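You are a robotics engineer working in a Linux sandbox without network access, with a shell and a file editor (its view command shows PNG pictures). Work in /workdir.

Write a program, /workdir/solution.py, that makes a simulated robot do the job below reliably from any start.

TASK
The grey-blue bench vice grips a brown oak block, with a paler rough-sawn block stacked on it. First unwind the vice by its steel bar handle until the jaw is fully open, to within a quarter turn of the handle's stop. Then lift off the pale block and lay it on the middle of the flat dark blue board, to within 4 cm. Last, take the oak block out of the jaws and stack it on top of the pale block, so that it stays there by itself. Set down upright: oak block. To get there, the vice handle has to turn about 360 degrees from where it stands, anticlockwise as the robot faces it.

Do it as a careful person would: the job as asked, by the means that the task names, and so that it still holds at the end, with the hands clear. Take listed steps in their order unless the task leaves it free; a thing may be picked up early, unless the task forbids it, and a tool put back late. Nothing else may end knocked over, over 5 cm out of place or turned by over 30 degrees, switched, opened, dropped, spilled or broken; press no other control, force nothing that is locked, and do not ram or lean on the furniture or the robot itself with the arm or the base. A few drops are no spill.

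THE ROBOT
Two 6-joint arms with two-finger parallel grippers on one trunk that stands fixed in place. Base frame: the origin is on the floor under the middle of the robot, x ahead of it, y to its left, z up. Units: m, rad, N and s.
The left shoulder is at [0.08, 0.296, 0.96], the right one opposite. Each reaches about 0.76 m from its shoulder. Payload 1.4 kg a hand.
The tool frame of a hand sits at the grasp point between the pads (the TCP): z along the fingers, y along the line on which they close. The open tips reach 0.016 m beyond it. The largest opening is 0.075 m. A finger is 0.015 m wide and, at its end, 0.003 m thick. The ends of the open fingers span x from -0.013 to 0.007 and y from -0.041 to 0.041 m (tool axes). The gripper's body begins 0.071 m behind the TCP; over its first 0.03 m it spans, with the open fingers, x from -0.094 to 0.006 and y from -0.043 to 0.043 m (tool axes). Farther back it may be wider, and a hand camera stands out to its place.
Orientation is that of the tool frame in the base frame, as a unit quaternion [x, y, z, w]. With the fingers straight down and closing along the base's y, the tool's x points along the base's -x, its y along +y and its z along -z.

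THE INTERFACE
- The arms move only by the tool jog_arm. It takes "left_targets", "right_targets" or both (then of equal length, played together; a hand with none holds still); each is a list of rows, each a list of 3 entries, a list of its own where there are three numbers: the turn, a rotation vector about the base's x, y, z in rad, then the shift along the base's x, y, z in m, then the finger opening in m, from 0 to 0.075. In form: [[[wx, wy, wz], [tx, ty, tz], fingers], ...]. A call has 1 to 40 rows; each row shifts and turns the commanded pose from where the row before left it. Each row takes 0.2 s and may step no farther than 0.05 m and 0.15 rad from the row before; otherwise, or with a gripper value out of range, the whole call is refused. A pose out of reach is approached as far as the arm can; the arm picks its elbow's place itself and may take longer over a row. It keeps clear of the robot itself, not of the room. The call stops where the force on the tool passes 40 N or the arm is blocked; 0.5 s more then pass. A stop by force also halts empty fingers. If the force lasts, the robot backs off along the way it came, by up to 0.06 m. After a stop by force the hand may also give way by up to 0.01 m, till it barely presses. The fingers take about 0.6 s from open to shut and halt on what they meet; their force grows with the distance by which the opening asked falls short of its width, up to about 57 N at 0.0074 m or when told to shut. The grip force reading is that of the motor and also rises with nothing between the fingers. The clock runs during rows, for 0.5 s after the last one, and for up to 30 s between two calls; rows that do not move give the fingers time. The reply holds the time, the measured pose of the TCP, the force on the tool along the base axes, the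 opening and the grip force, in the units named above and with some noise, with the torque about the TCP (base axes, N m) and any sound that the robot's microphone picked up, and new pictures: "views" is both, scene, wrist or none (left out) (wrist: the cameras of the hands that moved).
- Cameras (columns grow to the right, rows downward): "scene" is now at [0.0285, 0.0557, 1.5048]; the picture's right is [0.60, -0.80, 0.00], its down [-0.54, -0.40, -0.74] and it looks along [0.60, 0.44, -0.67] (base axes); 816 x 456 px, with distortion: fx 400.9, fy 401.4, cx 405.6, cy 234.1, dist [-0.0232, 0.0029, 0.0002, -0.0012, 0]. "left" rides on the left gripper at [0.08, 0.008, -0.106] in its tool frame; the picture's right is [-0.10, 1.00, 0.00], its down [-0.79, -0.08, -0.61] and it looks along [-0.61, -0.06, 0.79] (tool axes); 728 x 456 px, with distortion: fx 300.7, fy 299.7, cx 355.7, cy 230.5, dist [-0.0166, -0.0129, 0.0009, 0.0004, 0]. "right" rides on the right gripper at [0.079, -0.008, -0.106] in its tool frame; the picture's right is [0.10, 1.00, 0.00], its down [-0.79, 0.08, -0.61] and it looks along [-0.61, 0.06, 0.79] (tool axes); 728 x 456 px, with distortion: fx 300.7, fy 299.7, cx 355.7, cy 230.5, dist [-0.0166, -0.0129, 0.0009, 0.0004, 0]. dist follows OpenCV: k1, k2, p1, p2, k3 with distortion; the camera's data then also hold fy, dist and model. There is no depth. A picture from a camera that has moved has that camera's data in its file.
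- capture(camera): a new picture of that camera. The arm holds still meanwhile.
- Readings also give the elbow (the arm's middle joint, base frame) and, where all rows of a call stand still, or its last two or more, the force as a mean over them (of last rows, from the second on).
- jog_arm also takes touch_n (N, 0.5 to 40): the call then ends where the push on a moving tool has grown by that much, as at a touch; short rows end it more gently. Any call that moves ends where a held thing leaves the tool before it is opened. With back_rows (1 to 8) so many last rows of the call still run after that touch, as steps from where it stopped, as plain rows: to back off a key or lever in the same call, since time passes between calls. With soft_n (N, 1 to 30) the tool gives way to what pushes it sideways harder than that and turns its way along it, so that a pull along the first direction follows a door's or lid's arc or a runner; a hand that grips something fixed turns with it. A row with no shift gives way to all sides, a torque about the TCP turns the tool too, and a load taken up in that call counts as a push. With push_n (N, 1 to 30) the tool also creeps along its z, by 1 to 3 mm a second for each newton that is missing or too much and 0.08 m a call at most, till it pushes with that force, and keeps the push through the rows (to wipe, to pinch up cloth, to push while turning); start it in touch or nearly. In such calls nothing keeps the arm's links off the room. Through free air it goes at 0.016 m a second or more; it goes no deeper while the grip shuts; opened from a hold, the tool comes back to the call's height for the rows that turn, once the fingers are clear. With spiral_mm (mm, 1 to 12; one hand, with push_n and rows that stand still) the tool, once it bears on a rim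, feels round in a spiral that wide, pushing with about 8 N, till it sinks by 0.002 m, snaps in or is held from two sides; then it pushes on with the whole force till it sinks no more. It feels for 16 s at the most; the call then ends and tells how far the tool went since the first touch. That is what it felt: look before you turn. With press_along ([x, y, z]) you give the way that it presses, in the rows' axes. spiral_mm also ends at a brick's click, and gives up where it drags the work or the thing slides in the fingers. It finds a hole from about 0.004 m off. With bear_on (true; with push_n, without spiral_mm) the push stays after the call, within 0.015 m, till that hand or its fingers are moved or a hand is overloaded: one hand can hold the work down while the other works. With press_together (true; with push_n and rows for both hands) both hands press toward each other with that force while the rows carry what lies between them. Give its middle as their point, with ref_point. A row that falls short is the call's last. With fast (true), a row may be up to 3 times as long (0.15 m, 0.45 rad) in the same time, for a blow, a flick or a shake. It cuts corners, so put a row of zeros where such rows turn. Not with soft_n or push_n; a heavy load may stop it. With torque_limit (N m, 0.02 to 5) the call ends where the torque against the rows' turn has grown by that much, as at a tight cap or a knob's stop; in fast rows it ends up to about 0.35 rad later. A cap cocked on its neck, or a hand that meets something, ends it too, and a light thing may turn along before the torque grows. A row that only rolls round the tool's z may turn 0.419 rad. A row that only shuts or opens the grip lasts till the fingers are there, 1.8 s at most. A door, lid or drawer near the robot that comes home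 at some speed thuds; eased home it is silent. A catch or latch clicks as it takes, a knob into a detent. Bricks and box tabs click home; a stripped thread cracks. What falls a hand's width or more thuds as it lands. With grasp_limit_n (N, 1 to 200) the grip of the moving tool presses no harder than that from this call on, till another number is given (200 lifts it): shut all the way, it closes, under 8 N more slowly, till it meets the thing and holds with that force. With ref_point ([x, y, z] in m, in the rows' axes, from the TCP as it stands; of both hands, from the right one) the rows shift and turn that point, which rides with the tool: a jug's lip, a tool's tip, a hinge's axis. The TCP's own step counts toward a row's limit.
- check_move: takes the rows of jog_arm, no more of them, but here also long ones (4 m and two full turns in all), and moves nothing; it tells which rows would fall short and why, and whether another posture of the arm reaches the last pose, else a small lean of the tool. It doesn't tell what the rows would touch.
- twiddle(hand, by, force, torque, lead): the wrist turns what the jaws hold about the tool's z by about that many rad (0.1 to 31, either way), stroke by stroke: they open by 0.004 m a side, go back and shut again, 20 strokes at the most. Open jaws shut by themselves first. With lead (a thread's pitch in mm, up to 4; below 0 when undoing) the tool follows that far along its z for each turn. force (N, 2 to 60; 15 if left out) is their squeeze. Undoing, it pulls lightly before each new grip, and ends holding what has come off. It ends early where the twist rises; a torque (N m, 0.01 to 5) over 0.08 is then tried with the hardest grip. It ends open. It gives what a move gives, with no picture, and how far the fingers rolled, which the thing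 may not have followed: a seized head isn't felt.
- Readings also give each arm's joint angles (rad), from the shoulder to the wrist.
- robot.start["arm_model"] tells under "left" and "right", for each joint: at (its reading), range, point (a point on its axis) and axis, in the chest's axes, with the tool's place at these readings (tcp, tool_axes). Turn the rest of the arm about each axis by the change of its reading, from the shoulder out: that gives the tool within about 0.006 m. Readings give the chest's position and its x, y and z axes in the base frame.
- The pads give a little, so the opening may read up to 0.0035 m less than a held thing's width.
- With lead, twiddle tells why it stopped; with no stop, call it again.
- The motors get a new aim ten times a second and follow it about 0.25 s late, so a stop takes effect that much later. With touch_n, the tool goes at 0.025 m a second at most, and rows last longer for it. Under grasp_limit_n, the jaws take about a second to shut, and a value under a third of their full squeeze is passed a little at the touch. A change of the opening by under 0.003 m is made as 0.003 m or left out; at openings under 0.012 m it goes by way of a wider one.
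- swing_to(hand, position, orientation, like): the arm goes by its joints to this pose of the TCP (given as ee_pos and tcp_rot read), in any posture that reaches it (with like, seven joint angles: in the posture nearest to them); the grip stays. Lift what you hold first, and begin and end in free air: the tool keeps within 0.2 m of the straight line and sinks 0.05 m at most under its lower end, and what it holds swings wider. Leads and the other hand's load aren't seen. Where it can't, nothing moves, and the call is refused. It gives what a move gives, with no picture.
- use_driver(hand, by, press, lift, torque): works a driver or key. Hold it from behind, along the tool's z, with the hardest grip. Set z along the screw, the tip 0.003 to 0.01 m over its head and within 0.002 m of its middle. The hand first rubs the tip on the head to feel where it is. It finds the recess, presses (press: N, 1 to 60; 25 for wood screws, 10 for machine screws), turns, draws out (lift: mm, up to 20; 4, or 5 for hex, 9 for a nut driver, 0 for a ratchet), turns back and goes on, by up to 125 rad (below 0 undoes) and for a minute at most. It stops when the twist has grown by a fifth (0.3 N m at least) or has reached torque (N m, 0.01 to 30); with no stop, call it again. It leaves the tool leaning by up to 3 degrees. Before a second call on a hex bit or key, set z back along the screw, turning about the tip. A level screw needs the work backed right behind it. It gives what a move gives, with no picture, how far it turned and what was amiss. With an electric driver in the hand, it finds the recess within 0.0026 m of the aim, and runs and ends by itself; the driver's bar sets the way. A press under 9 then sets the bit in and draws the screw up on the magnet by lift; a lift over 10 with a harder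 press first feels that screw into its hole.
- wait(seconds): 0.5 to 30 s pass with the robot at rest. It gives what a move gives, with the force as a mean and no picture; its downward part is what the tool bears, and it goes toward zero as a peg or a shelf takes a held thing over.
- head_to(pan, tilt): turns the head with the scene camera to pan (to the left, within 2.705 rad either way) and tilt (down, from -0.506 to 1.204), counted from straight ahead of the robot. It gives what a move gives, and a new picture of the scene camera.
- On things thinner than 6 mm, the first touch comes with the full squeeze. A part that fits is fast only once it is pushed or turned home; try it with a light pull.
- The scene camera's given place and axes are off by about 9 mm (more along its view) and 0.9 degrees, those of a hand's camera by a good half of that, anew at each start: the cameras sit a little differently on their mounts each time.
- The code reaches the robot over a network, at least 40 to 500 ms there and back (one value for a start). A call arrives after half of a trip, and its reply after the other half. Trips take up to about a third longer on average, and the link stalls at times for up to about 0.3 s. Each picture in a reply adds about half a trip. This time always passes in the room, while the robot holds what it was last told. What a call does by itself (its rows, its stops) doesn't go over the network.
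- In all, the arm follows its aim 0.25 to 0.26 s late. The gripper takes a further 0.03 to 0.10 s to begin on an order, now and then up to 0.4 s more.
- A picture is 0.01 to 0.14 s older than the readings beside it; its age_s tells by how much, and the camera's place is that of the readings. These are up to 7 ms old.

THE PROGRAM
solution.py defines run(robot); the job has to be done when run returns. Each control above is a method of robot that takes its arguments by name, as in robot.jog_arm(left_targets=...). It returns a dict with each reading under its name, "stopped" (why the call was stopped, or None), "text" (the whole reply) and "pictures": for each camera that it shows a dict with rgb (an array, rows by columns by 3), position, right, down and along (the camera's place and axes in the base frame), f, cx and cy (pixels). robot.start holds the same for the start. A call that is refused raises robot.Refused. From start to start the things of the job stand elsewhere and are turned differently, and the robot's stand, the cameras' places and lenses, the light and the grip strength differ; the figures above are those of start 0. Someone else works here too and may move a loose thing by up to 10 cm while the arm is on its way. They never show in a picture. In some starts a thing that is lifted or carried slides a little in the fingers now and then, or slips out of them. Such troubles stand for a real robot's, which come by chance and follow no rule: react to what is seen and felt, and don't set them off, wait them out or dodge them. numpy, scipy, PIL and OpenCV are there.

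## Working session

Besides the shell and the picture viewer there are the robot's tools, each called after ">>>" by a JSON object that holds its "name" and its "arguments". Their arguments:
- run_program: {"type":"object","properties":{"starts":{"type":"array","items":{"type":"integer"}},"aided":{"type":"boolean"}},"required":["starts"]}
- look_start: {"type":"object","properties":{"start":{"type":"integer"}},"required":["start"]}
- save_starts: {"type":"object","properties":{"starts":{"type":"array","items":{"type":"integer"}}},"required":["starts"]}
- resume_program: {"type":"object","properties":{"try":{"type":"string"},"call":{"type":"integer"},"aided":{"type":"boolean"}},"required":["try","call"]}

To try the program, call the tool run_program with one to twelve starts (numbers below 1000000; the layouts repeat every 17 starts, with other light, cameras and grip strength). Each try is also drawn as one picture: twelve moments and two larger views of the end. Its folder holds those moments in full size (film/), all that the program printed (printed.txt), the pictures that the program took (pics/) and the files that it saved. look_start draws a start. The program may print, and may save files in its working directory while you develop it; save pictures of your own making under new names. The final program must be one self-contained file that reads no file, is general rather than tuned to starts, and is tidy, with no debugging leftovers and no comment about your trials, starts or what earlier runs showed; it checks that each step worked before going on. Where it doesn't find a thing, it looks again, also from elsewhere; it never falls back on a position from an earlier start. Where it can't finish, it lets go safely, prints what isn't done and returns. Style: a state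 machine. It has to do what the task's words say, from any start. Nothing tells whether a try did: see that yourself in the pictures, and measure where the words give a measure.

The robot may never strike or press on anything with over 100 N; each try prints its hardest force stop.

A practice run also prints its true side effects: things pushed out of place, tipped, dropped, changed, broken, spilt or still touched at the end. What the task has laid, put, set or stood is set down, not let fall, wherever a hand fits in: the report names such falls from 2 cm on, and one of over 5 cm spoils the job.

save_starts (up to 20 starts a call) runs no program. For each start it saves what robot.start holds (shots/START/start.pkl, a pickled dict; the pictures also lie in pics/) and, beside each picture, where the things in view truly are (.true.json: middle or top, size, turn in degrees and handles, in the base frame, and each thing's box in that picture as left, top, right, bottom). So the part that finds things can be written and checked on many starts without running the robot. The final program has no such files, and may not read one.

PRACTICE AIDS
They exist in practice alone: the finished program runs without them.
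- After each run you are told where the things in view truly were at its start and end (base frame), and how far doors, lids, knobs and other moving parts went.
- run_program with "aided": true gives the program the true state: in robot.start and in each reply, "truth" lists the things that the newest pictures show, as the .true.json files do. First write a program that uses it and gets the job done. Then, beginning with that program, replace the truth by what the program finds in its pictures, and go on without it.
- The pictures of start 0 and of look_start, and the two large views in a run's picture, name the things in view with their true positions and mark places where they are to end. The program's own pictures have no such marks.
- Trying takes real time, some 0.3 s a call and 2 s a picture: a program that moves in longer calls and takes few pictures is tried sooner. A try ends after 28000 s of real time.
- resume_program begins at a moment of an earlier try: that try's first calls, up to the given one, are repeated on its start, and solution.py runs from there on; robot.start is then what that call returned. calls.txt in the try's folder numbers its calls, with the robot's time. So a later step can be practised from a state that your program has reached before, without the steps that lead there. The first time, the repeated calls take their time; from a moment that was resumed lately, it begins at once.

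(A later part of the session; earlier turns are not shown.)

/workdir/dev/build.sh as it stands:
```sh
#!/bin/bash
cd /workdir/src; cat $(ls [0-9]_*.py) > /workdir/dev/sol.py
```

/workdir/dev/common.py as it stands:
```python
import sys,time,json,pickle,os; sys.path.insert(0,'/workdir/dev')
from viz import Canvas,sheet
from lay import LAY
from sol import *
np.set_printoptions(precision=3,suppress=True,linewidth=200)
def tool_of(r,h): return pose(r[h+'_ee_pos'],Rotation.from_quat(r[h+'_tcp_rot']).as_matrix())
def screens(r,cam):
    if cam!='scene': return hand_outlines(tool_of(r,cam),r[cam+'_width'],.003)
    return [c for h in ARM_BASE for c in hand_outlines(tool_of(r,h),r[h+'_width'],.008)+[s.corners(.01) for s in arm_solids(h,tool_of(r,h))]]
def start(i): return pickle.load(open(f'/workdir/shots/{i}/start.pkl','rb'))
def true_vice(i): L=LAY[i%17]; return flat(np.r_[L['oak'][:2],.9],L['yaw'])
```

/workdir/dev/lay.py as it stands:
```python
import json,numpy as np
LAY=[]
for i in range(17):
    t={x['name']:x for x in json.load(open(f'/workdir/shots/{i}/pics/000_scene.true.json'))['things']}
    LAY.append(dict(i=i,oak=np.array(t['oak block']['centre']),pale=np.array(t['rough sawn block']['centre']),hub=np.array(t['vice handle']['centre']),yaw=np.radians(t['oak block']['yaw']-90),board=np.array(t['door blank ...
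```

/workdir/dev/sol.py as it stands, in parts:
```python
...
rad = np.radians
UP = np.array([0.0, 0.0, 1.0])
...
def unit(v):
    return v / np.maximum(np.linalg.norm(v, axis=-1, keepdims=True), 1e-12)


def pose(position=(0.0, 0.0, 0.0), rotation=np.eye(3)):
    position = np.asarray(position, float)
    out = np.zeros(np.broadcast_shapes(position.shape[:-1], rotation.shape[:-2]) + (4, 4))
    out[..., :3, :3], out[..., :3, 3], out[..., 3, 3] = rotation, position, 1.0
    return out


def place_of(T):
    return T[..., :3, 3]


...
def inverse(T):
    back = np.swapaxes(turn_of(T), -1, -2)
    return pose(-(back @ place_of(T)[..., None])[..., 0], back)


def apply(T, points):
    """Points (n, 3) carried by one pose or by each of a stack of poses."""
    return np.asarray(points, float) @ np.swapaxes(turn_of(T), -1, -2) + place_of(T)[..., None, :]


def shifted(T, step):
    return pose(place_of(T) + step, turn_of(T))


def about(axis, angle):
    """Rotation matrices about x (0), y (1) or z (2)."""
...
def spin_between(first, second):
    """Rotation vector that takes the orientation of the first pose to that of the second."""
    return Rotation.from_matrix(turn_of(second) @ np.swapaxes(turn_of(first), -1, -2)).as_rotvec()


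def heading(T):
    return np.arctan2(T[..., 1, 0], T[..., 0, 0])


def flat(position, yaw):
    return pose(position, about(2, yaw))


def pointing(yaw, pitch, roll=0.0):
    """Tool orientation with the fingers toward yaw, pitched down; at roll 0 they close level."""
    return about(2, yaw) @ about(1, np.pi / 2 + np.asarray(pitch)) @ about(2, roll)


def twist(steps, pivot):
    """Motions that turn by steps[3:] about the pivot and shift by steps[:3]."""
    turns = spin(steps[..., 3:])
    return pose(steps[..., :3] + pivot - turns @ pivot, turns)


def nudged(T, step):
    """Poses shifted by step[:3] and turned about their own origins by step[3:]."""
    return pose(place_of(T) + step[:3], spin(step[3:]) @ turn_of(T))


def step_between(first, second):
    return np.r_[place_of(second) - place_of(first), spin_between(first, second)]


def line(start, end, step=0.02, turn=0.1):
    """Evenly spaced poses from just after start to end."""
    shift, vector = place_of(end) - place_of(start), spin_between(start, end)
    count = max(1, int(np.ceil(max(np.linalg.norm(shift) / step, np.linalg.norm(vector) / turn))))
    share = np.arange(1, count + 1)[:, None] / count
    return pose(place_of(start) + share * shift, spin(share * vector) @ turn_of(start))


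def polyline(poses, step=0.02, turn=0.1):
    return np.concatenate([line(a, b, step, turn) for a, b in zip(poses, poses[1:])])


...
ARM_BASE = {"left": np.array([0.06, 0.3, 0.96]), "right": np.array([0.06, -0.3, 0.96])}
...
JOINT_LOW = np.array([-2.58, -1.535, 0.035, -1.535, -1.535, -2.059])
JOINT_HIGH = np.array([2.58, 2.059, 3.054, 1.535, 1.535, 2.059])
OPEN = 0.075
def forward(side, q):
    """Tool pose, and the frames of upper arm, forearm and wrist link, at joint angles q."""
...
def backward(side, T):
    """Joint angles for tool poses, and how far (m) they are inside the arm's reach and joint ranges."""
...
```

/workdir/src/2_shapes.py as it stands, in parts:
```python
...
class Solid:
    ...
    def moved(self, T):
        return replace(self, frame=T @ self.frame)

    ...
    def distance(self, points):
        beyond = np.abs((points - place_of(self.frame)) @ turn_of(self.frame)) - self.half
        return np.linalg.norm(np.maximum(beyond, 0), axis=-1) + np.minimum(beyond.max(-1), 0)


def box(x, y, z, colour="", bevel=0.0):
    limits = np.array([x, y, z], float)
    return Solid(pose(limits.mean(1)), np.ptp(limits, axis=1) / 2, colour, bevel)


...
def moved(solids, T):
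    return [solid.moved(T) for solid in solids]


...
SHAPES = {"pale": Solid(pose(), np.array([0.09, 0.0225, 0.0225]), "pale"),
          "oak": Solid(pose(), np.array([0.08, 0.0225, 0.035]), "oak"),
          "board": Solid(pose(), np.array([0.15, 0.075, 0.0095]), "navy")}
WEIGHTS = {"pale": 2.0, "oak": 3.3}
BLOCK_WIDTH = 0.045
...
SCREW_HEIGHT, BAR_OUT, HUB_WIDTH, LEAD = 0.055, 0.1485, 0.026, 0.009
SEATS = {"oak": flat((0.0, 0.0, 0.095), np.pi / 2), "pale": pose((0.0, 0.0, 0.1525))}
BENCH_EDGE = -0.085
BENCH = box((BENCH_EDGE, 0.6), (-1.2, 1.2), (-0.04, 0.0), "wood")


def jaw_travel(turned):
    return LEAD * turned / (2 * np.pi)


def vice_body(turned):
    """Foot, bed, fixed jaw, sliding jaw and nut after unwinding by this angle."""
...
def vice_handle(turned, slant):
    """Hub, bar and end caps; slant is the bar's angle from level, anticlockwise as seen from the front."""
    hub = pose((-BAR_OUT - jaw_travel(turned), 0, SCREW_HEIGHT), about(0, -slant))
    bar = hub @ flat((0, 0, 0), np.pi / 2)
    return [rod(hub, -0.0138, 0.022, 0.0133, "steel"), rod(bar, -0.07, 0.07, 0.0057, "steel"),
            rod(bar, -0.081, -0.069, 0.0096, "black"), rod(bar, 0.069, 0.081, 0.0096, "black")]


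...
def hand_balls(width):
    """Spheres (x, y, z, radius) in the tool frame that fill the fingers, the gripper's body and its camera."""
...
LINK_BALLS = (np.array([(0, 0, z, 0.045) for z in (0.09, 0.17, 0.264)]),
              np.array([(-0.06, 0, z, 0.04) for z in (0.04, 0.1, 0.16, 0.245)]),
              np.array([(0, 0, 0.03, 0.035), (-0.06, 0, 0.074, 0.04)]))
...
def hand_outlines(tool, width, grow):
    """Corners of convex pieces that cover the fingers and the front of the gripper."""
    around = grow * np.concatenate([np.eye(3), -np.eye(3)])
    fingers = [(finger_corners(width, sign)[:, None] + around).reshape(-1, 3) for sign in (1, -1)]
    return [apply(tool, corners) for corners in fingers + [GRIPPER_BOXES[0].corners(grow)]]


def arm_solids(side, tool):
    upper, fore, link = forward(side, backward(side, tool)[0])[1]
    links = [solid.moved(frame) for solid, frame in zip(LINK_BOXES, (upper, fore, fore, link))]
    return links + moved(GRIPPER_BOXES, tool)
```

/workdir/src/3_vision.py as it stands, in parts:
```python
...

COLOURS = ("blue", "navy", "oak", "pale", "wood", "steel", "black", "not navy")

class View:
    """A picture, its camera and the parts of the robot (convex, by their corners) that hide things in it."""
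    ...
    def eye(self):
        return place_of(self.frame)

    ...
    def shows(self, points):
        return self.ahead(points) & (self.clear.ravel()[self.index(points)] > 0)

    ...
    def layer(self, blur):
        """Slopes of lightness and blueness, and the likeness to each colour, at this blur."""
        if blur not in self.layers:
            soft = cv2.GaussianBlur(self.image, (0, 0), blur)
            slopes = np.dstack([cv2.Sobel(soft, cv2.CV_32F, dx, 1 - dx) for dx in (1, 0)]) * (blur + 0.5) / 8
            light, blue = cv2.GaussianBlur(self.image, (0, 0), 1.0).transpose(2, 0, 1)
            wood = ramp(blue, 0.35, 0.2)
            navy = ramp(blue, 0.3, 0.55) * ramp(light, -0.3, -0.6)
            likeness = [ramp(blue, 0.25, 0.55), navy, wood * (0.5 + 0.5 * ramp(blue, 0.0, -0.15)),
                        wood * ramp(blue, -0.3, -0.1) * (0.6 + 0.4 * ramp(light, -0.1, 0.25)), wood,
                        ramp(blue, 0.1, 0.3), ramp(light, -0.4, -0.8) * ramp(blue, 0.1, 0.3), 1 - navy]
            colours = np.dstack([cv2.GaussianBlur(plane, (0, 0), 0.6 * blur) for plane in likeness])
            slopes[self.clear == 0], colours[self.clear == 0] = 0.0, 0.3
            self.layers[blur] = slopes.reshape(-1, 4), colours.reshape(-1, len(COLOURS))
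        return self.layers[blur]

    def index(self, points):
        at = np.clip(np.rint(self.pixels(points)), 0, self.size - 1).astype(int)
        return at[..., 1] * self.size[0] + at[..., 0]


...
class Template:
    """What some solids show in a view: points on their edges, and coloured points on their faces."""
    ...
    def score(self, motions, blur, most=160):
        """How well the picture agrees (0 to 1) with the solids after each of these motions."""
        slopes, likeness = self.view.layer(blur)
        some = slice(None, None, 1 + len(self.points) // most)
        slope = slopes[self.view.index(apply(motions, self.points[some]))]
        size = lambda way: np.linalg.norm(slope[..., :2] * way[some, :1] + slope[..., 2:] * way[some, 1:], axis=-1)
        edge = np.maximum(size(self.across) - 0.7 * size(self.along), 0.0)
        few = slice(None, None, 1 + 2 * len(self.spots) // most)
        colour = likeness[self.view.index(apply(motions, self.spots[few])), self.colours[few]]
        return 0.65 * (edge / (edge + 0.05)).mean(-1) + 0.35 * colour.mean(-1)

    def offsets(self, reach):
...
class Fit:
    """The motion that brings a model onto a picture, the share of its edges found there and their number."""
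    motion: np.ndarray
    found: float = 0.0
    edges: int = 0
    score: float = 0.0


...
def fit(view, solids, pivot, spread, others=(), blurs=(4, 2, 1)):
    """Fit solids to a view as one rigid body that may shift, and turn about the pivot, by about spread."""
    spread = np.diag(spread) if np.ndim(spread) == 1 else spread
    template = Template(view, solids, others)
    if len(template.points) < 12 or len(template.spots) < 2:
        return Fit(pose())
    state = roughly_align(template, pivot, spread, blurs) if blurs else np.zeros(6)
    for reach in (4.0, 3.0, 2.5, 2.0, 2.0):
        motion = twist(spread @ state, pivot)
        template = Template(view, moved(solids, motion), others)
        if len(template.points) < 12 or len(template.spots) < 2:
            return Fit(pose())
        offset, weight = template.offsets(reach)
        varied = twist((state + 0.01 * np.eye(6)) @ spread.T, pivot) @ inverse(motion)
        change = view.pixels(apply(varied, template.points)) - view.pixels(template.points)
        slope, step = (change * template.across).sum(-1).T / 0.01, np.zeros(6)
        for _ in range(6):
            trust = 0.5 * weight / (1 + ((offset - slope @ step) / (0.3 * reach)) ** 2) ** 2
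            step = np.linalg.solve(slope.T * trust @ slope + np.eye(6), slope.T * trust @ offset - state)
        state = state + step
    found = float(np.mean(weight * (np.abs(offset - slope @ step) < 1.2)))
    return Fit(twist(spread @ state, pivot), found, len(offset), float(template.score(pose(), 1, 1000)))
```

View /tmp/z.png

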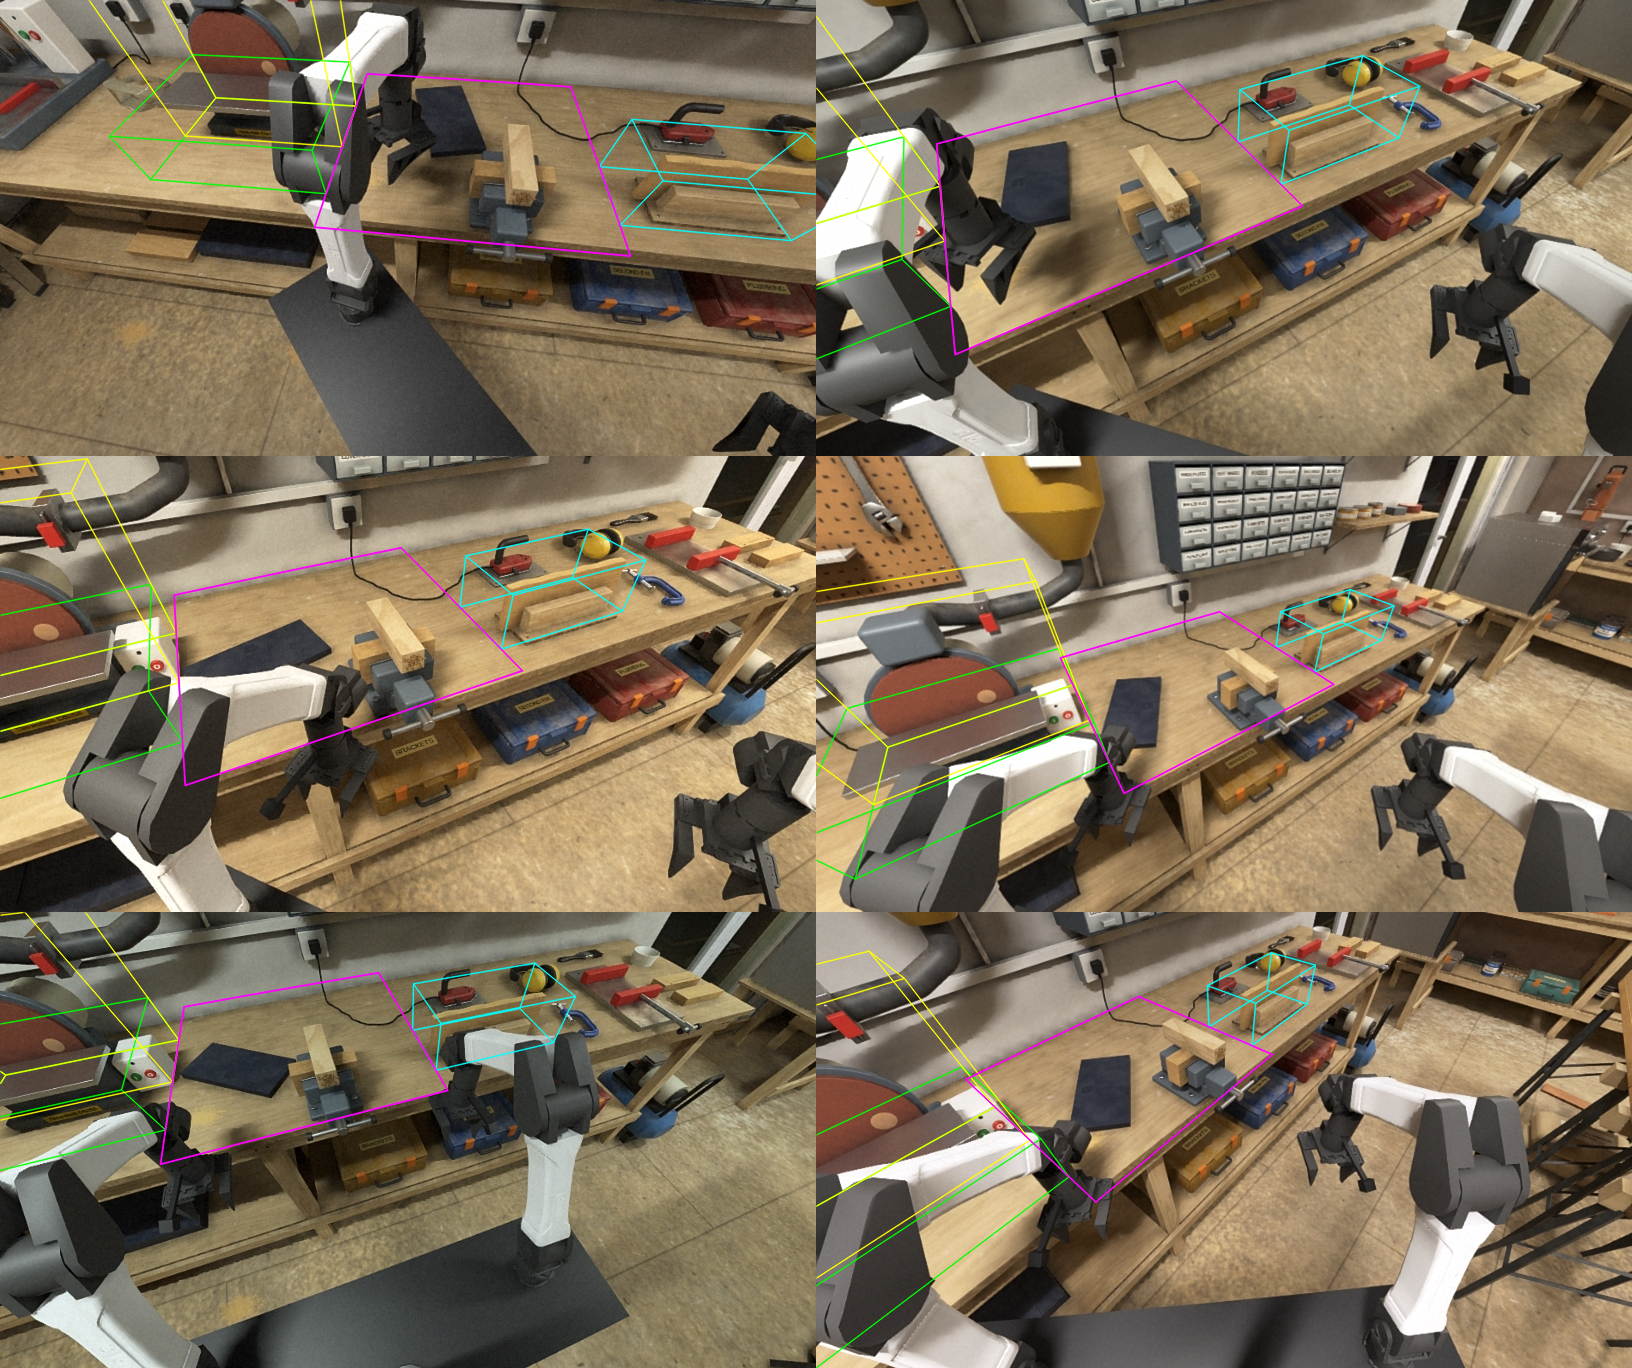

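```bash
cd /workdir; python3 - <<'E'
s=open('src/2_shapes.py').read()
s=s.replace('''BENCH = box((BENCH_EDGE, 0.6), (-1.2, 1.2), (-0.04, 0.0), "wood")
''','''BENCH = box((BENCH_EDGE, 0.6), (-1.2, 1.2), (-0.04, 0.0), "wood")
# The arms keep to the strip of bench round the vice; the wall and the tools to either side are kept clear of.
STRIP = np.array([(BENCH_EDGE, 0.55), (-0.3, 0.42)])
OFF_LIMITS = (box((0.1, 0.6), (0.42, 1.2), (0.0, 0.2)), box((0.18, 0.6), (0.42, 1.2), (0.0, 0.8)),
              box((-0.02, 0.6), (-1.2, -0.3), (0.0, 0.17)), box((0.55, 0.7), (-1.2, 1.2), (0.0, 1.0)))
TRUNK = (box((-0.12, 0.06), (-0.1, 0.1), (0.0, 1.65)), box((-0.12, 0.14), (-0.4, 0.4), (0.84, 0.9)))
''')
open('src/2_shapes.py','w').write(s)
v=open('src/3_vision.py').read()
v=v.replace('''    """The motion that brings a model onto a picture, the share of its edges found there and their number."""
    motion: np.ndarray
    found: float = 0.0
    edges: int = 0
    score: float = 0.0
''','''    """The motion that brings a model onto a picture, and how well its edges and its colours agree there."""
    motion: np.ndarray
    found: float = 0.0
    colour: float = 0.0
    edges: int = 0

    @property
    def merit(self):
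        return self.found * self.colour * self.edges / (self.edges + 15)
''')
v=v.replace('''        few = slice(None, None, 1 + 2 * len(self.spots) // most)
        colour = likeness[self.view.index(apply(motions, self.spots[few])), self.colours[few]]
        return 0.65 * (edge / (edge + 0.05)).mean(-1) + 0.35 * colour.mean(-1)
''','''        return 0.65 * (edge / (edge + 0.05)).mean(-1) + 0.35 * self.colour(motions, blur, most // 2)

    def colour(self, motions, blur, most):
        few = slice(None, None, 1 + len(self.spots) // most)
        return self.view.layer(blur)[1][self.view.index(apply(motions, self.spots[few])), self.colours[few]].mean(-1)
''').replace("        slopes, likeness = self.view.layer(blur)\n","").replace("slope = slopes[self.view.index","slope = self.view.layer(blur)[0][self.view.index")
v=v.replace('''    return Fit(twist(spread @ state, pivot), found, len(offset), float(template.score(pose(), 1, 1000)))
''','''    return Fit(twist(spread @ state, pivot), found, float(template.colour(pose(), 1, 400)), len(offset))


def likely_places(view, solids, spots, yaws, blur, count):
    """The level poses, among these spots and headings, at which the solids look most like the picture."""
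    spots = spots[view.shows(spots)]
    if not len(spots):
        return []
    tiles = np.unique(np.floor(spots[:, :2] / 0.35), axis=0, return_inverse=True)[1].ravel()
    ranked = []
    for tile, yaw in product(range(tiles.max() + 1), yaws):
        near = spots[tiles == tile]
        template = Template(view, moved(solids, flat(near.mean(0), yaw)), anywhere=True)
        scores = template.score(pose(near - near.mean(0)), blur, 90)
        ranked += [(scores[k], flat(near[k], yaw)) for k in np.argsort(-scores)[:4]]
    best = []
    for _, place in sorted(ranked, key=lambda entry: -entry[0]):
        alike = [np.linalg.norm(place_of(place - other)) < 0.025 and abs(np.cos(heading(place) - heading(other))) > 0.93
                 for other in best]
        if not any(alike) and len(best) < count:
            best.append(place)
    return best


def best_fit(view, solids, guesses, spread, others=(), blurs=(4, 2, 1)):
    """Fit solids, given about their own origin, from each guessed pose: the best pose and its fit."""
    fits = [(guess, fit(view, moved(solids, guess), place_of(guess), spread, others, blurs)) for guess in guesses]
    guess, best = max(fits, key=lambda entry: entry[1].merit, default=(pose(), Fit(pose())))
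    return best.motion @ guess, best


def grid(*ticks):
    return np.stack(np.meshgrid(*ticks, indexing="ij"), -1).reshape(-1, len(ticks))
''')
v=v.replace('"black", "not navy")','"black")').replace(", 1 - navy]","]")
open('src/3_vision.py','w').write(v)
E
cat > src/4_world.py <<'E'

# ---------------------------------------------------------------- what is known of the bench

def level(T):
    return flat(place_of(T), heading(T))


def tilt(T):
    return np.arccos(np.clip(T[2, 2], -1, 1))


def find_vice(view):
    """The vice's frame, from a picture of it with both blocks in their seats, or None."""
    solids = vice_body(0.0) + [SHAPES[name].moved(seat) for name, seat in SEATS.items()]
    spots = grid(np.arange(0.3, 1.05, 0.012), np.arange(-0.7, 0.7, 0.012), (0.8, 0.9, 1.0))
    blueness = view.layer(4)[1][view.index(spots + 0.05 * UP), COLOURS.index("blue")]
    guesses = likely_places(view, solids, spots[blueness > 0.15], rad(np.arange(-90, 91, 15)), 4, 4)
    vice, best = best_fit(view, solids, guesses, (0.04, 0.04, 0.04, 0.01, 0.01, 0.12))
    vice, best = best_fit(view, solids, [level(vice)], (0.02, 0.02, 0.02, 0.01, 0.01, 0.04))
    return level(vice) if best.merit > 0.35 else None


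class World:
    """The vice, how far it is unwound, and where the loose things were last seen."""

    def __init__(self, vice):
        self.vice, self.turned, self.slant, self.unwound = vice, 0.0, 0.0, False
        self.places = {name: vice @ seat for name, seat in SEATS.items()}

    def solid(self, name):
        return SHAPES[name].moved(self.places[name])

    def body(self):
        return moved(vice_body(self.turned), self.vice)

    def handle(self):
        return moved(vice_handle(self.turned, self.slant), self.vice)

    def solids(self, *without):
        return self.body() + self.handle() + [self.solid(name) for name in self.places if name not in without]

    def obstacles(self, *without):
        return self.solids(*without) + moved([BENCH, *OFF_LIMITS], self.vice) + list(TRUNK)

    def hub(self):
        return self.vice @ pose((-BAR_OUT - jaw_travel(self.turned), 0, SCREW_HEIGHT))

    def offset(self, name, support):
        return place_of(inverse(self.places[support]) @ self.places[name])

    def rests_on(self, name, support):
        offset, half = self.offset(name, support), SHAPES[support].half
        return (np.abs(offset[:2]) < half[:2]).all() and abs(offset[2] - half[2] - SHAPES[name].half[2]) < 0.012

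    def in_jaws(self, name):
        offset = place_of(inverse(self.vice @ SEATS["oak"]) @ self.places[name])
        return name == "oak" and (np.abs(offset) < (0.05, 0.015, 0.015)).all()

    def resting(self, name, spots):
        """Where the thing's middle would be if it rested at these spots on whatever is there."""
        spots = np.c_[spots[:, :2], np.full(len(spots), self.vice[2, 3])]
        under = {"board": [], "pale": ["board", "oak"], "oak": ["board", "pale"]}[name]
        supports = [self.solid(other) for other in under if other in self.places] + self.body() * (name != "board")
        for solid in supports:
            over = (np.abs(apply(inverse(solid.frame), spots)[:, :2]) < solid.half[:2]).all(1)
            spots[over, 2] = np.maximum(spots[over, 2], solid.frame[2, 3] + solid.half[2])
        return spots + SHAPES[name].half[2] * UP

    def refit_vice(self, view):
        """Fit the vice, its blocks and the bench's edge again, and measure the bar's slant."""
        edge = box((BENCH_EDGE, 0.6), (-0.5, 0.5), (-0.04, 0.0), "wood").moved(self.vice)
        solids = self.body() + [self.solid(name) for name in SEATS] + [edge]
        result = fit(view, solids, place_of(self.vice), (0.012, 0.012, 0.012, 0.012, 0.012, 0.03), self.handle())
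        self.vice = level(result.motion @ self.vice)
        self.places.update({name: self.vice @ seat for name, seat in SEATS.items()})
        self.slant += self.slant_error(view, pose(), rad(np.arange(-90, 90, 10)))

    def slant_error(self, view, motion, errors):
        """By which of these angles the bar stands farther round than is thought."""
        body, handle = moved(self.body(), motion), moved(self.handle()[1:], motion)
        hub = motion @ self.hub()
        turns = hub @ pose(rotation=about(0, -errors)) @ inverse(hub)
        scores = [Template(view, moved(handle, turn), body, anywhere=True).score(pose(), 2) for turn in turns]
        return errors[np.argmax(scores)]

    def recognise(self, view, name, guesses):
        """Fit a thing near these poses and note its place; tells whether it is there."""
        spread = (0.008, 0.008, 0.003, 0.02, 0.02, 0.08)
        place, best = best_fit(view, [SHAPES[name]], guesses, spread, self.solids(name))
        if best.merit > 0.3:
            self.places[name] = level(place)
        return best.merit > 0.3

    def locate(self, view, name):
        """Find a thing where it last was or else anywhere on the strip of bench; tells whether it was found."""
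        if name in self.places and self.recognise(view, name, [self.places[name]]):
            return True
        spots = apply(self.vice, grid(*[np.arange(low, high, 0.01) for low, high in STRIP], [0.0]))
        guesses = likely_places(view, [SHAPES[name]], self.resting(name, spots), rad(np.arange(0, 180, 10)), 3, 6)
        return self.recognise(view, name, guesses)

E
cat > src/5_arm.py <<'E'

# ---------------------------------------------------------------- driving the arms

STIFFNESS = np.array([80.0, 80.0, 80.0, 10.0, 10.0, 10.0])
PARKED = {"left": np.array([1.1, -0.35, 1.35, 0.9, 0.0, 0.0]), "right": np.array([-0.4, -0.35, 1.35, 0.9, 0.0, 0.0])}


class Trouble(Exception):
    """A step did not work."""


class Link:
    """The robot and its latest readings."""

    def __init__(self, robot):
        self.robot, self.readings = robot, dict(robot.start)

    def call(self, control, **arguments):
        try:
            reply = getattr(self.robot, control)(**arguments)
        except self.robot.Refused as refusal:
            raise Trouble(f"{control} was refused: {refusal}") from refusal
        self.readings.update(reply)
        return reply

    def tool(self, side):
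        return pose(self.readings[f"{side}_ee_pos"], Rotation.from_quat(self.readings[f"{side}_tcp_rot"]).as_matrix())

    def width(self, side):
        return self.readings[f"{side}_width"]

    def view(self, camera, picture=None):
        picture = picture or self.call("capture", camera=camera)["pictures"][camera]
        if camera != "scene":
            return View(picture, hand_outlines(self.tool(camera), self.width(camera), 0.004))
        screens = []
        for side in ARM_BASE:
            screens += hand_outlines(self.tool(side), self.width(side), 0.008)
            screens += [solid.corners(0.01) for solid in arm_solids(side, self.tool(side))]
        return View(picture, screens)


class Arm:
    """One arm, driven by poses among the things as they are seen.

    bias is how far its readings lie from that, trim makes up for friction, and the soft joints are braced
    against the weight that the hand bears at load_point.
    """

    def __init__(self, link, side):
        self.link, self.side = link, side
        self.bias, self.trim = np.zeros(6), np.zeros(6)
        self.opening, self.weight, self.load_point = OPEN, 0.0, np.zeros(3)
        self.anchor()

    @property
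    def tool(self):
        return nudged(self.link.tool(self.side), -self.bias)

    @property
    def width(self):
        return self.link.width(self.side)

    def joints(self, aims):
        return backward(self.side, nudged(aims, self.bias))

    def at_joints(self, q):
        return nudged(forward(self.side, q)[0], -self.bias)

    def anchor(self):
        """After a stop the robot counts its rows from where the hand is."""
        self.command, self.aim, self.trim = self.link.tool(self.side), self.tool, np.zeros(6)

    def rebias(self, bias):
        self.aim, self.bias = nudged(nudged(self.aim, self.bias), -bias), bias

    def commands(self, aims, weights):
        q = backward(self.side, nudged(aims, self.bias + self.trim))[0]
        height = lambda angles: apply(forward(self.side, angles)[0], [self.load_point])[..., 0, 2]
        lever = (height(q[:, None] + 1e-4 * np.eye(6)) - height(q)[:, None]) / 1e-4
        return forward(self.side, np.clip(q + weights[:, None] * lever / STIFFNESS, JOINT_LOW, JOINT_HIGH))[0]

    def follow(self, aims, opening=None, weight=None, **limits):
        """Run through these poses; returns why the robot stopped short, or None."""
        aims = np.asarray(aims)
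        weights = np.linspace(self.weight, self.weight if weight is None else weight, len(aims) + 1)[1:]
        self.aim, self.weight, self.opening = aims[-1], weights[-1], self.opening if opening is None else opening
        commands = polyline([self.command, *self.commands(aims, weights)], 0.045, 0.14)
        for part in np.array_split(commands, -(-len(commands) // 40)):
            steps = [step_between(first, second) for first, second in zip([self.command, *part], part)]
            rows = [[step[3:].tolist(), step[:3].tolist(), self.opening] for step in steps]
            reply = self.link.call("jog_arm", **{f"{self.side}_targets": rows}, **limits)
            self.command = part[-1]
            if reply["stopped"] or "out of reach" in reply["text"]:
                self.anchor()
                return reply["stopped"] or "out of reach"
        return None

    def run(self, aims, **changes):
        stopped = self.follow(aims, **changes)
        if stopped:
            raise Trouble(f"the {self.side} arm stopped: {stopped}")

    def move(self, aim, step=0.015, **changes):
        self.run(line(self.aim, aim, step, 5 * step), **changes)

    def hold(self, rows=1, **changes):
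        self.run([self.aim] * rows, **changes)

    def settle(self, tolerance=0.003):
        """Trim the command until the readings agree with the aim."""
        for _ in range(4):
            error = step_between(self.tool, self.aim)
            if np.linalg.norm(error[:3]) < tolerance and np.linalg.norm(error[3:]) < rad(2):
                return
            most = np.repeat([0.025, rad(4)], 3)
            self.trim = np.clip(self.trim + 0.8 * error, -most, most)
            self.hold(2)

    def grips(self, width):
        return abs(self.width - width) < 0.006

E
cat > src/6_plan.py <<'E'

# ---------------------------------------------------------------- planning grips and ways

AMPLE = 0.02
LIFT = 0.03
PULL_OUT = 0.028
WRIST_ROLL = rad(105)


def arm_balls(arm, tools, width):
    """Centres and radii of the spheres of an arm at these tool poses, and how much a gap counts at each."""
    hand = hand_balls(width)
    links = forward(arm.side, arm.joints(tools)[0])[1]
    centres = [apply(tools, hand[:, :3])] + [apply(frame, balls[:, :3]) for frame, balls in zip(links, LINK_BALLS)]
    radii = np.concatenate([hand[:, 3]] + [balls[:, 3] for balls in LINK_BALLS])
    counts = np.ones(len(radii))
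    counts[:len(hand)] = np.interp(hand[:, 2], (-0.1, -0.05, -0.005), (1.0, 2.0, 4.0))
    return np.concatenate(centres, -2), radii, counts


def gaps(points, solids):
    return np.min([solid.distance(points) for solid in solids], 0)


def ease(arm, tools, width, obstacles):
    """The lesser (m, up to AMPLE) of the arm's spare reach and its gap to the obstacles at each tool pose."""
    result = np.minimum(arm.joints(tools)[1], AMPLE)
    within = result > 0
    if within.any():
        chunks = np.array_split(tools[within], 1 + within.sum() // 2000)
        balls = (arm_balls(arm, chunk, width) for chunk in chunks)
        room = [((gaps(centres, obstacles) - radii) * counts).min(-1) for centres, radii, counts in balls]
        result[within] = np.minimum(result[within], np.concatenate(room))
    return result


def free_way(arm, goal, obstacles):
    """Poses that take the empty hand to the goal by its joints, round the obstacles."""
    ends = np.array([arm.joints(arm.aim)[0], arm.joints(goal)[0]])

    def curves(bends, count):
        t = np.linspace(0, 1, count)[:, None]
        bow = 6.75 * t * (1 - t) * ((1 - t) * bends[:, None, :6] + t * bends[:, None, 6:])
        return np.clip(ends[0] + t * (ends[1] - ends[0]) + bow, JOINT_LOW, JOINT_HIGH)

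    def judge(bends, count=28):
        tools = arm.at_joints(curves(bends, count))
        centres, radii, _ = arm_balls(arm, tools, arm.opening)
        room = gaps(centres, obstacles) - radii
        wanted = np.minimum(0.04, np.min([room[:, [k]] + 0.25 * np.linalg.norm(centres - centres[:, [k]], axis=-1)
                                          for k in (0, -1)], 0))
        lack = np.maximum(wanted - room, 0).max(-1)
        length = np.linalg.norm(np.diff(centres, axis=1), axis=-1).sum(1).mean(-1)
        return lack.max(1), 30 * lack.max(1) + 30 * lack.mean(1) + length + 0.05 * np.linalg.norm(bends, axis=1)

    random, crowd = np.random.default_rng(0), np.zeros((1, 12))
    for size in (0.4, 0.3, 0.2, 0.15, 0.1, 0.1, 0.05, 0.05) if judge(crowd)[0][0] > 0.004 else ():
        children = crowd[random.integers(len(crowd), size=60)]
        crowd = np.concatenate([crowd, children + size * random.normal(size=(60, 12)) * random.random((60, 1))])
        crowd = crowd[np.argsort(judge(crowd)[1])[:6]]
    if judge(crowd[:1], 80)[0][0] > 0.03:
        raise Trouble(f"there is no free way for the {arm.side} arm")
    tools = arm.at_joints(curves(crowd[:1], 200)[0])
    return paced(tools, 0.035, 0.13)


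def paced(poses, step, turn):
    """Poses along a finely sampled way, at most about a step or a turn apart and closer near its ends."""
    cost = np.maximum(np.linalg.norm(np.diff(place_of(poses), axis=0), axis=1) / step,
                      np.linalg.norm(spin_between(poses[:-1], poses[1:]), axis=1) / turn)
    run = np.r_[0.0, np.cumsum(cost)]
    t = np.linspace(0, 1, 3 + int(1.25 * run[-1]))[1:]
    return poses[np.minimum(np.searchsorted(run, run[-1] * (t - 0.25 * np.sin(2 * np.pi * t) / (2 * np.pi))), len(cost))]


@dataclass
class Grips:
    """Tool poses in a block's frame, the poses from which the hand comes to them, and how poorly they hold."""
    tools: np.ndarray
    standoffs: np.ndarray
    costs: np.ndarray


def end_grips(name):
    """Grips across a block's width from either end, nearer or farther from its middle, flat or steep."""
    heights = {"pale": (0.004,), "oak": (0.004, 0.018)}[name]
    depths = {"pale": (0.0, 0.025, 0.045, 0.06, 0.072), "oak": (0.0, 0.03, 0.053, 0.065)}[name]
    end, depth, height, pitch = grid((0.0, np.pi), depths, heights, rad(np.r_[0:50:5, 50:81:10])).T
    tools = pose(rotation=about(2, end)) @ pose(np.c_[-depth, 0 * depth, height], pointing(0.0, pitch))
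    hand = hand_balls(OPEN)
    fits = (SHAPES[name].distance(apply(tools, hand[:, :3])) - hand[:, 3]).min(1) > 0.008
    backs = tools[:, None] @ pose(grid([0.0], [0.0], -np.arange(0.05, 0.15, 0.005)))
    clear = SHAPES[name].distance(apply(backs, [(0.007, 0, 0.016)])[..., 0, :]) > 0.028
    costs = WEIGHTS[name] * (0.03 * depth + 0.3 * np.maximum(depth - 0.055, 0)) + 0.05 * height + 0.002 * abs(pitch - 0.8)
    return Grips(tools[fits], backs[np.arange(len(tools)), clear.argmax(1)][fits], costs[fits])


GRIPS = {name: end_grips(name) for name in WEIGHTS}


def access(arm, world, name, places, rise=LIFT):
    """The ease of taking or leaving a block at each of these places with each of its grips."""
    grips, obstacles = GRIPS[name], world.obstacles(name)
    tools, standoffs = places[:, None] @ grips.tools, places[:, None] @ grips.standoffs
    stages = (tools, shifted(tools, rise * UP), standoffs, shifted(tools, place_of(standoffs - tools) / 2))
    result = np.minimum(np.min([arm.joints(stage)[1] for stage in stages], 0), AMPLE)
    for stage in stages:
        open_ = result > 0
        result[open_] = np.minimum(result[open_], ease(arm, stage[open_], OPEN, obstacles))
    return result


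def worth(eases):
    """What an ease is worth: little more once it is fair, and nothing at all once it is gone."""
    return np.where(eases > 0.001, AMPLE * np.sqrt(np.maximum(eases, 0) / AMPLE), -1.0)


def outline(name):
    half = SHAPES[name].half
    return grid(np.linspace(-1, 1, 9), (-1, 1), (-1, 1)) * half


def goals(world, name, purpose):
    """Places for a block, and what each falls short of the ideal: on the board, on the pale block or aside."""
    if purpose == "lay":
        yaw, short = grid(rad(np.arange(0, 180, 6)), (0.0, 0.01, -0.01, 0.02, -0.02, 0.027, -0.027)).T
        middle = place_of(world.places["board"]) + (SHAPES["board"].half[2] + SHAPES[name].half[2]) * UP
        return flat(middle, yaw) @ pose(np.outer(short, (1, 0, 0))), 0.3 * np.abs(short)
    if purpose == "stack":
        skew, short = grid(rad([0, 6, -6, 12, -12]), (0.0, 0.01, -0.01, 0.02, -0.02, 0.03, -0.03)).T
        seats = flat(np.c_[short, 0 * short, 0 * short + SHAPES["pale"].half[2] + SHAPES[name].half[2]], skew)
        return world.places["pale"] @ seats, 0.25 * np.abs(short) + 0.02 * np.abs(skew)
    u, v, yaw = grid(np.arange(-0.03, 0.22, 0.035), np.arange(-0.21, 0.33, 0.035), rad(np.arange(0, 180, 15))).T
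    places = flat(np.c_[u, v, 0 * u + SHAPES[name].half[2]], yaw)
    on_bench = apply(places, outline(name))[..., 0].min(1) > BENCH_EDGE - 0.01
    places = world.vice @ places
    around = world.solids(name) + moved(OFF_LIMITS, world.vice)
    room = gaps(apply(places, outline(name)), around).min(1)
    free = on_bench & (room > 0.025)
    return places[free], 0.1 * np.maximum(0.06 - room[free], 0)


@dataclass
class Move:
    """An arm takes a block from start, with the tool at grip in the block's frame, to goal."""
    name: str
    arm: Arm
    start: np.ndarray
    grip: np.ndarray
    standoff: np.ndarray
    goal: np.ndarray
    purpose: str
    worth: float


def starts(world, name):
    """Where a block is to be gripped, and how high it must rise; from the jaws it is first drawn part way out."""
    if not world.in_jaws(name):
        return world.places[name][None], LIFT
    middle = world.vice @ shifted(SEATS[name], (-jaw_travel(world.turned) / 2, 0, 0))
    return middle @ pose([(PULL_OUT, 0, 0), (-PULL_OUT, 0, 0)]), 0.055


def best_moves(world, arms, name, places):
    """For each of these places the worth of the best move of a block there, and its arm, start and grip."""
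    froms, rise = starts(world, name)
    table = []
    for arm in arms:
        taking = worth(access(arm, world, name, froms, rise)) - GRIPS[name].costs
        leaving = worth(access(arm, world, name, places)) if taking.max() > -0.5 else np.full((len(places), 1), -1.0)
        table.append(taking[None] + leaving[:, None])
    table = np.stack(table, 1)
    choice = np.unravel_index(table.reshape(len(places), -1).argmax(1), table.shape[1:])
    return table.max((1, 2, 3)) - 2 * AMPLE, [(arms[a], froms[s], g) for a, s, g in zip(*choice)]


def stacking_worth(world, arms, places):
    """How well the oak block could be stacked on the pale block, were that at each of these places."""
    seats = places @ pose((0, 0, SHAPES["pale"].half[2] + SHAPES["oak"].half[2]))
    later = World(world.vice)
    later.turned, later.places = world.turned, {name: world.places[name] for name in ("oak", "board")}
    shifts = (0.0, 0.015, -0.015, 0.03, -0.03)
    worths = [best_moves(later, arms, "oak", seats @ pose((shift, 0, 0)))[0] - 0.25 * abs(shift) for shift in shifts]
    return np.maximum(np.max(worths, 0), -0.06)


def plan_move(world, arms, name, purpose):
    """The next move of a block toward its goal: straight there, or to a spot on the bench for a better grip."""
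    places, costs = goals(world, name, purpose)
    if purpose == "lay":
        costs = costs - stacking_worth(world, arms, places)
    worths, choices = best_moves(world, arms, name, places)
    worths = worths - costs
    if purpose != "aside" and (worths + costs.min()).max() < -0.012:
        spots, crowding = goals(world, name, "aside")
        there, ways = best_moves(world, arms, name, spots)
        spots, ways, there = spots[there > -0.5], [w for w, t in zip(ways, there) if t > -0.5], (there - crowding)[there > -0.5]
        onward = [(worth(access(arm, world, name, spots)) - GRIPS[name].costs
                   + (worth(access(arm, world, name, places)) - costs[:, None]).max(0)).max(1, initial=-1.0) for arm in arms]
        there = there + np.max(onward, 0) - 2 * AMPLE - 0.004
        if there.max(initial=-1.0) > worths.max():
            places, worths, choices, purpose = spots, there, ways, "aside"
    if worths.max(initial=-1.0) < -0.5:
        return None
    best = worths.argmax()
    arm, start, grip = choices[best]
    return Move(name, arm, start, GRIPS[name].tools[grip], GRIPS[name].standoffs[grip], places[best], purpose, worths[best])


def carrying_way(world, move, goal):
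    """Tool poses that take the held block from where it is, low and clear of things, to just over the goal."""
    arm, name = move.arm, move.name
    start, hover = arm.aim @ inverse(move.grip), shifted(goal, LIFT * UP)
    obstacles = world.obstacles(name)
    back = -unit(arm.aim[:3, 2] * (1, 1, 0))
    best, best_worth = None, -0.5
    for rise, draw, arrive in product((0.0, 0.025, 0.05, 0.075), (0.0, 0.04, 0.08, 0.12), (0.0, 0.04, 0.08, 0.12)):
        corners = [start, shifted(start, rise * UP + draw * back), shifted(hover, arrive * UP), hover]
        blocks = polyline(corners, 0.012, 0.06)
        away = np.min([np.linalg.norm(place_of(blocks - end), axis=1) for end in (start, hover)], 0)
        room = gaps(apply(blocks, outline(name)), obstacles).min(1) + np.maximum(0.02 - 0.15 * away, 0)
        easy = np.minimum(ease(arm, blocks @ move.grip, BLOCK_WIDTH, obstacles), 0.7 * room).min()
        merit = worth(easy) - 0.02 * (rise + draw / 2 + arrive)
        if merit > best_worth:
            best, best_worth = corners, merit
    if best is None:
        raise Trouble(f"there is no free way for the {name} block")
    return paced(polyline([arm.aim, *[corner @ move.grip for corner in best]], 0.002, 0.01), 0.016, 0.07)

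E
bash dev/build.sh; cat > /tmp/p.py <<'E'
import sys; sys.path.insert(0,'/workdir/dev')
from common import *
class R: pass
def setup(i):
    r=R(); r.start=start(i); link=Link(r); arms=[Arm(link,s) for s in ARM_BASE]
    L=LAY[i%17]; w=World(true_vice(i)); w.places['board']=flat(L['board'],L['byaw']); w.turned=2*np.pi
    return w,arms
def desc(w,m):
    g=m.grip; goal=inverse(w.vice)@m.goal; T=m.goal@g; S=m.start@g
    e0=ease(m.arm,np.array([S,m.start@m.standoff,shifted(S,LIFT*UP)]),OPEN,w.obstacles(m.name)); e1=ease(m.arm,np.array([T,m.goal@m.standoff,shifted(T,LIFT*UP)]),OPEN,w.obstacles(m.name))
    off=np.linalg.norm(place_of(m.goal-w.places['board' if m.purpose=='lay' else 'pale'])[:2]) if m.purpose!='aside' else 0
    return f"{m.name:4s} {m.arm.side:5s} {m.purpose:5s} d={abs(g[0,3]):.3f} h={g[2,3]:.3f} pitch={np.degrees(np.arcsin(-g[2,2])):.0f} goal uv={place_of(goal)[:2]} yaw={np.degrees(np.arctan2(T[1,2],T[0,2])):.0f} off={off:.3f} worth={m.worth*1000:.1f} ease {(e0*1000).round()} {(e1*1000).round()}"
if __name__=='__main__':
  for i in map(int,sys.argv[1:]):
    w,arms=setup(i); print('layout',i)
    for name,purpose in(('pale','lay'),('oak','stack')):
        for k in range(3):
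            t=time.time(); m=plan_move(w,arms,name,purpose)
            if m is None: print('   NONE',name); break
            s=desc(w,m); t1=time.time()
            m.arm.aim=shifted(m.start@m.grip,.0*UP)
            try: P=carrying_way(w,m,m.goal); s+=f' way {len(P)} top {P[:,2,3].max():.3f}'
            except Trouble as e: s+=' NOWAY'
            print('  ',s,f'{t1-t:.1f}s {time.time()-t1:.1f}s',flush=True); w.places[name]=m.goal
            if m.purpose!='aside': break
E
cp /tmp/p.py dev/plans.py; (python3 dev/plans.py 0 1 3 4 5 6 7 8 > /tmp/a.txt 2>&1 & python3 dev/plans.py 9 10 11 12 13 14 15 16 > /tmp/b.txt 2>&1; wait); cat /tmp/a.txt /tmp/b.txt
```

```text
layout 0
   pale right aside d=0.045 h=0.004 pitch=15 goal uv=[-0.03   0.315] yaw=105 off=0.000 worth=-64.0 ease [16. 20. 20.] [17.  7. 14.] way 40 top 1.131 14.7s 0.4s
   pale left  aside d=0.000 h=0.004 pitch=80 goal uv=[-0.03   0.245] yaw=-60 off=0.000 worth=-11.2 ease [20. 20. 20.] [20. 20. 20.] way 11 top 0.975 17.4s 0.3s
   pale left  lay   d=0.000 h=0.004 pitch=45 goal uv=[0.227 0.135] yaw=-6 off=0.000 worth=-5.8 ease [20. 20. 20.] [20. 20. 20.] way 27 top 0.977 13.4s 0.4s
   oak  left  stack d=0.053 h=0.004 pitch=50 goal uv=[0.227 0.135] yaw=-6 off=0.000 worth=-5.6 ease [20. 20. 20.] [20. 20. 20.] way 25 top 1.072 0.8s 0.3s
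layout 1
   pale right aside d=0.045 h=0.004 pitch=20 goal uv=[0.005 0.315] yaw=60 off=0.000 worth=-69.5 ease [20. 20. 20.] [20. 20. 20.] way 37 top 1.130 10.6s 0.4s
   pale left  lay   d=0.025 h=0.004 pitch=45 goal uv=[0.295 0.218] yaw=6 off=0.000 worth=-61.7 ease [20. 20. 20.] [20. 20. 20.] way 29 top 0.977 13.1s 0.4s
   NONE oak
layout 3
   pale right aside d=0.072 h=0.004 pitch=5 goal uv=[0.005 0.175] yaw=45 off=0.000 worth=-91.4 ease [ 9. 20. 20.] [20. 20. 20.] way 30 top 1.105 7.2s 0.3s
   pale left  lay   d=0.045 h=0.004 pitch=35 goal uv=[0.189 0.284] yaw=18 off=0.000 worth=-63.3 ease [20. 20. 20.] [20. 20. 20.] way 23 top 0.977 6.4s 0.3s
   NONE oak
layout 4
   NONE pale
   NONE oak
layout 5
   pale right aside d=0.045 h=0.004 pitch=20 goal uv=[0.005 0.175] yaw=45 off=0.000 worth=-69.9 ease [20. 20. 20.] [20. 20. 20.] way 27 top 1.081 7.6s 0.3s
   pale left  lay   d=0.025 h=0.004 pitch=35 goal uv=[0.321 0.171] yaw=12 off=0.000 worth=-62.1 ease [20. 20. 20.] [20. 20. 20.] way 30 top 0.977 10.3s 0.3s
   NONE oak
layout 6
   pale left  lay   d=0.072 h=0.004 pitch=30 goal uv=[0.186 0.239] yaw=0 off=0.027 worth=-93.8 ease [20. 20. 13.] [ 9. 20. 10.] way 45 top 1.131 1.7s 0.3s
   NONE oak
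layout 7
   pale left  lay   d=0.045 h=0.004 pitch=35 goal uv=[0.311 0.211] yaw=18 off=0.000 worth=-63.7 ease [20. 19. 20.] [20. 20. 20.] way 42 top 1.130 10.3s 0.4s
   NONE oak
layout 8
   pale right aside d=0.060 h=0.004 pitch=10 goal uv=[0.005 0.21 ] yaw=45 off=0.000 worth=-77.9 ease [11. 20. 20.] [20. 20. 20.] way 33 top 1.128 7.1s 0.3s
   pale left  lay   d=0.000 h=0.004 pitch=35 goal uv=[0.255 0.267] yaw=12 off=0.000 worth=-60.6 ease [20. 20. 20.] [20. 20. 20.] way 25 top 0.977 6.3s 0.3s
   NONE oak
layout 9
   pale left  lay   d=0.025 h=0.004 pitch=35 goal uv=[0.322 0.146] yaw=18 off=0.000 worth=-62.1 ease [20. 20. 20.] [20. 20. 20.] way 38 top 1.129 15.1s 0.5s
   NONE oak
layout 10
   pale right aside d=0.045 h=0.004 pitch=15 goal uv=[0.005 0.315] yaw=45 off=0.000 worth=-73.2 ease [16. 20. 20.] [20. 20. 20.] way 38 top 1.128 7.1s 0.4s
   pale left  lay   d=0.045 h=0.004 pitch=35 goal uv=[0.285 0.194] yaw=6 off=0.000 worth=-63.3 ease [20. 20. 20.] [20. 20. 20.] way 29 top 0.977 8.9s 0.4s
   NONE oak
layout 11
   NONE pale
   NONE oak
layout 12
   pale left  lay   d=0.000 h=0.004 pitch=35 goal uv=[0.32  0.141] yaw=0 off=0.000 worth=-62.3 ease [20. 17. 20.] [20. 20. 20.] way 39 top 1.130 18.6s 0.4s
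   NONE oak
layout 13
   pale left  aside d=0.000 h=0.004 pitch=30 goal uv=[0.005 0.175] yaw=60 off=0.000 worth=-66.3 ease [20. 20. 20.] [20. 20. 20.] way 27 top 1.081 12.2s 0.3s
   pale left  aside d=0.000 h=0.004 pitch=80 goal uv=[-0.03  0.28] yaw=135 off=0.000 worth=-47.6 ease [20. 11. 20.] [20.  7. 20.] way 27 top 0.957 12.3s 0.2s
   pale left  lay   d=0.000 h=0.004 pitch=45 goal uv=[0.202 0.257] yaw=-6 off=0.000 worth=-28.6 ease [20. 13. 20.] [20. 10.  9.] way 22 top 0.975 9.7s 0.3s
   oak  left  stack d=0.053 h=0.018 pitch=45 goal uv=[0.202 0.257] yaw=6 off=0.000 worth=-10.7 ease [19. 20. 20.] [20. 20. 20.] way 27 top 1.046 0.3s 0.3s
layout 14
   pale left  aside d=0.045 h=0.004 pitch=15 goal uv=[0.005 0.175] yaw=45 off=0.000 worth=-71.2 ease [16. 20. 20.] [20. 20. 20.] way 29 top 1.105 9.9s 0.2s
   pale left  lay   d=0.000 h=0.004 pitch=35 goal uv=[0.277 0.212] yaw=48 off=0.000 worth=-61.3 ease [20. 20. 20.] [20. 20. 19.] way 27 top 0.977 10.1s 0.3s
   NONE oak
layout 15
   pale right aside d=0.060 h=0.004 pitch=10 goal uv=[0.005 0.28 ] yaw=45 off=0.000 worth=-80.6 ease [11. 20. 17.] [20. 20. 20.] way 36 top 1.105 4.6s 0.3s
   pale left  lay   d=0.045 h=0.004 pitch=35 goal uv=[0.234 0.216] yaw=6 off=0.000 worth=-63.3 ease [20. 20. 20.] [20. 20. 20.] way 24 top 0.977 5.9s 0.3s
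   NONE oak
layout 16
   pale left  aside d=0.045 h=0.004 pitch=15 goal uv=[0.005 0.175] yaw=45 off=0.000 worth=-72.3 ease [16. 20. 20.] [20. 20. 20.] way 29 top 1.105 9.5s 0.2s
   pale left  aside d=0.000 h=0.004 pitch=80 goal uv=[-0.03   0.315] yaw=135 off=0.000 worth=-49.3 ease [20. 19. 20.] [17. 11. 17.] way 32 top 0.957 10.1s 0.3s
   pale left  aside d=0.000 h=0.004 pitch=45 goal uv=[-0.03   0.245] yaw=-15 off=0.000 worth=-15.6 ease [20. 20. 20.] [20. 20. 20.] way 15 top 0.976 10.5s 0.2s
   oak  left  stack d=0.053 h=0.004 pitch=50 goal uv=[-0.03   0.245] yaw=-15 off=0.000 worth=-5.6 ease [20. 20. 20.] [20. 20. 20.] way 31 top 1.094 0.8s 0.2s
```

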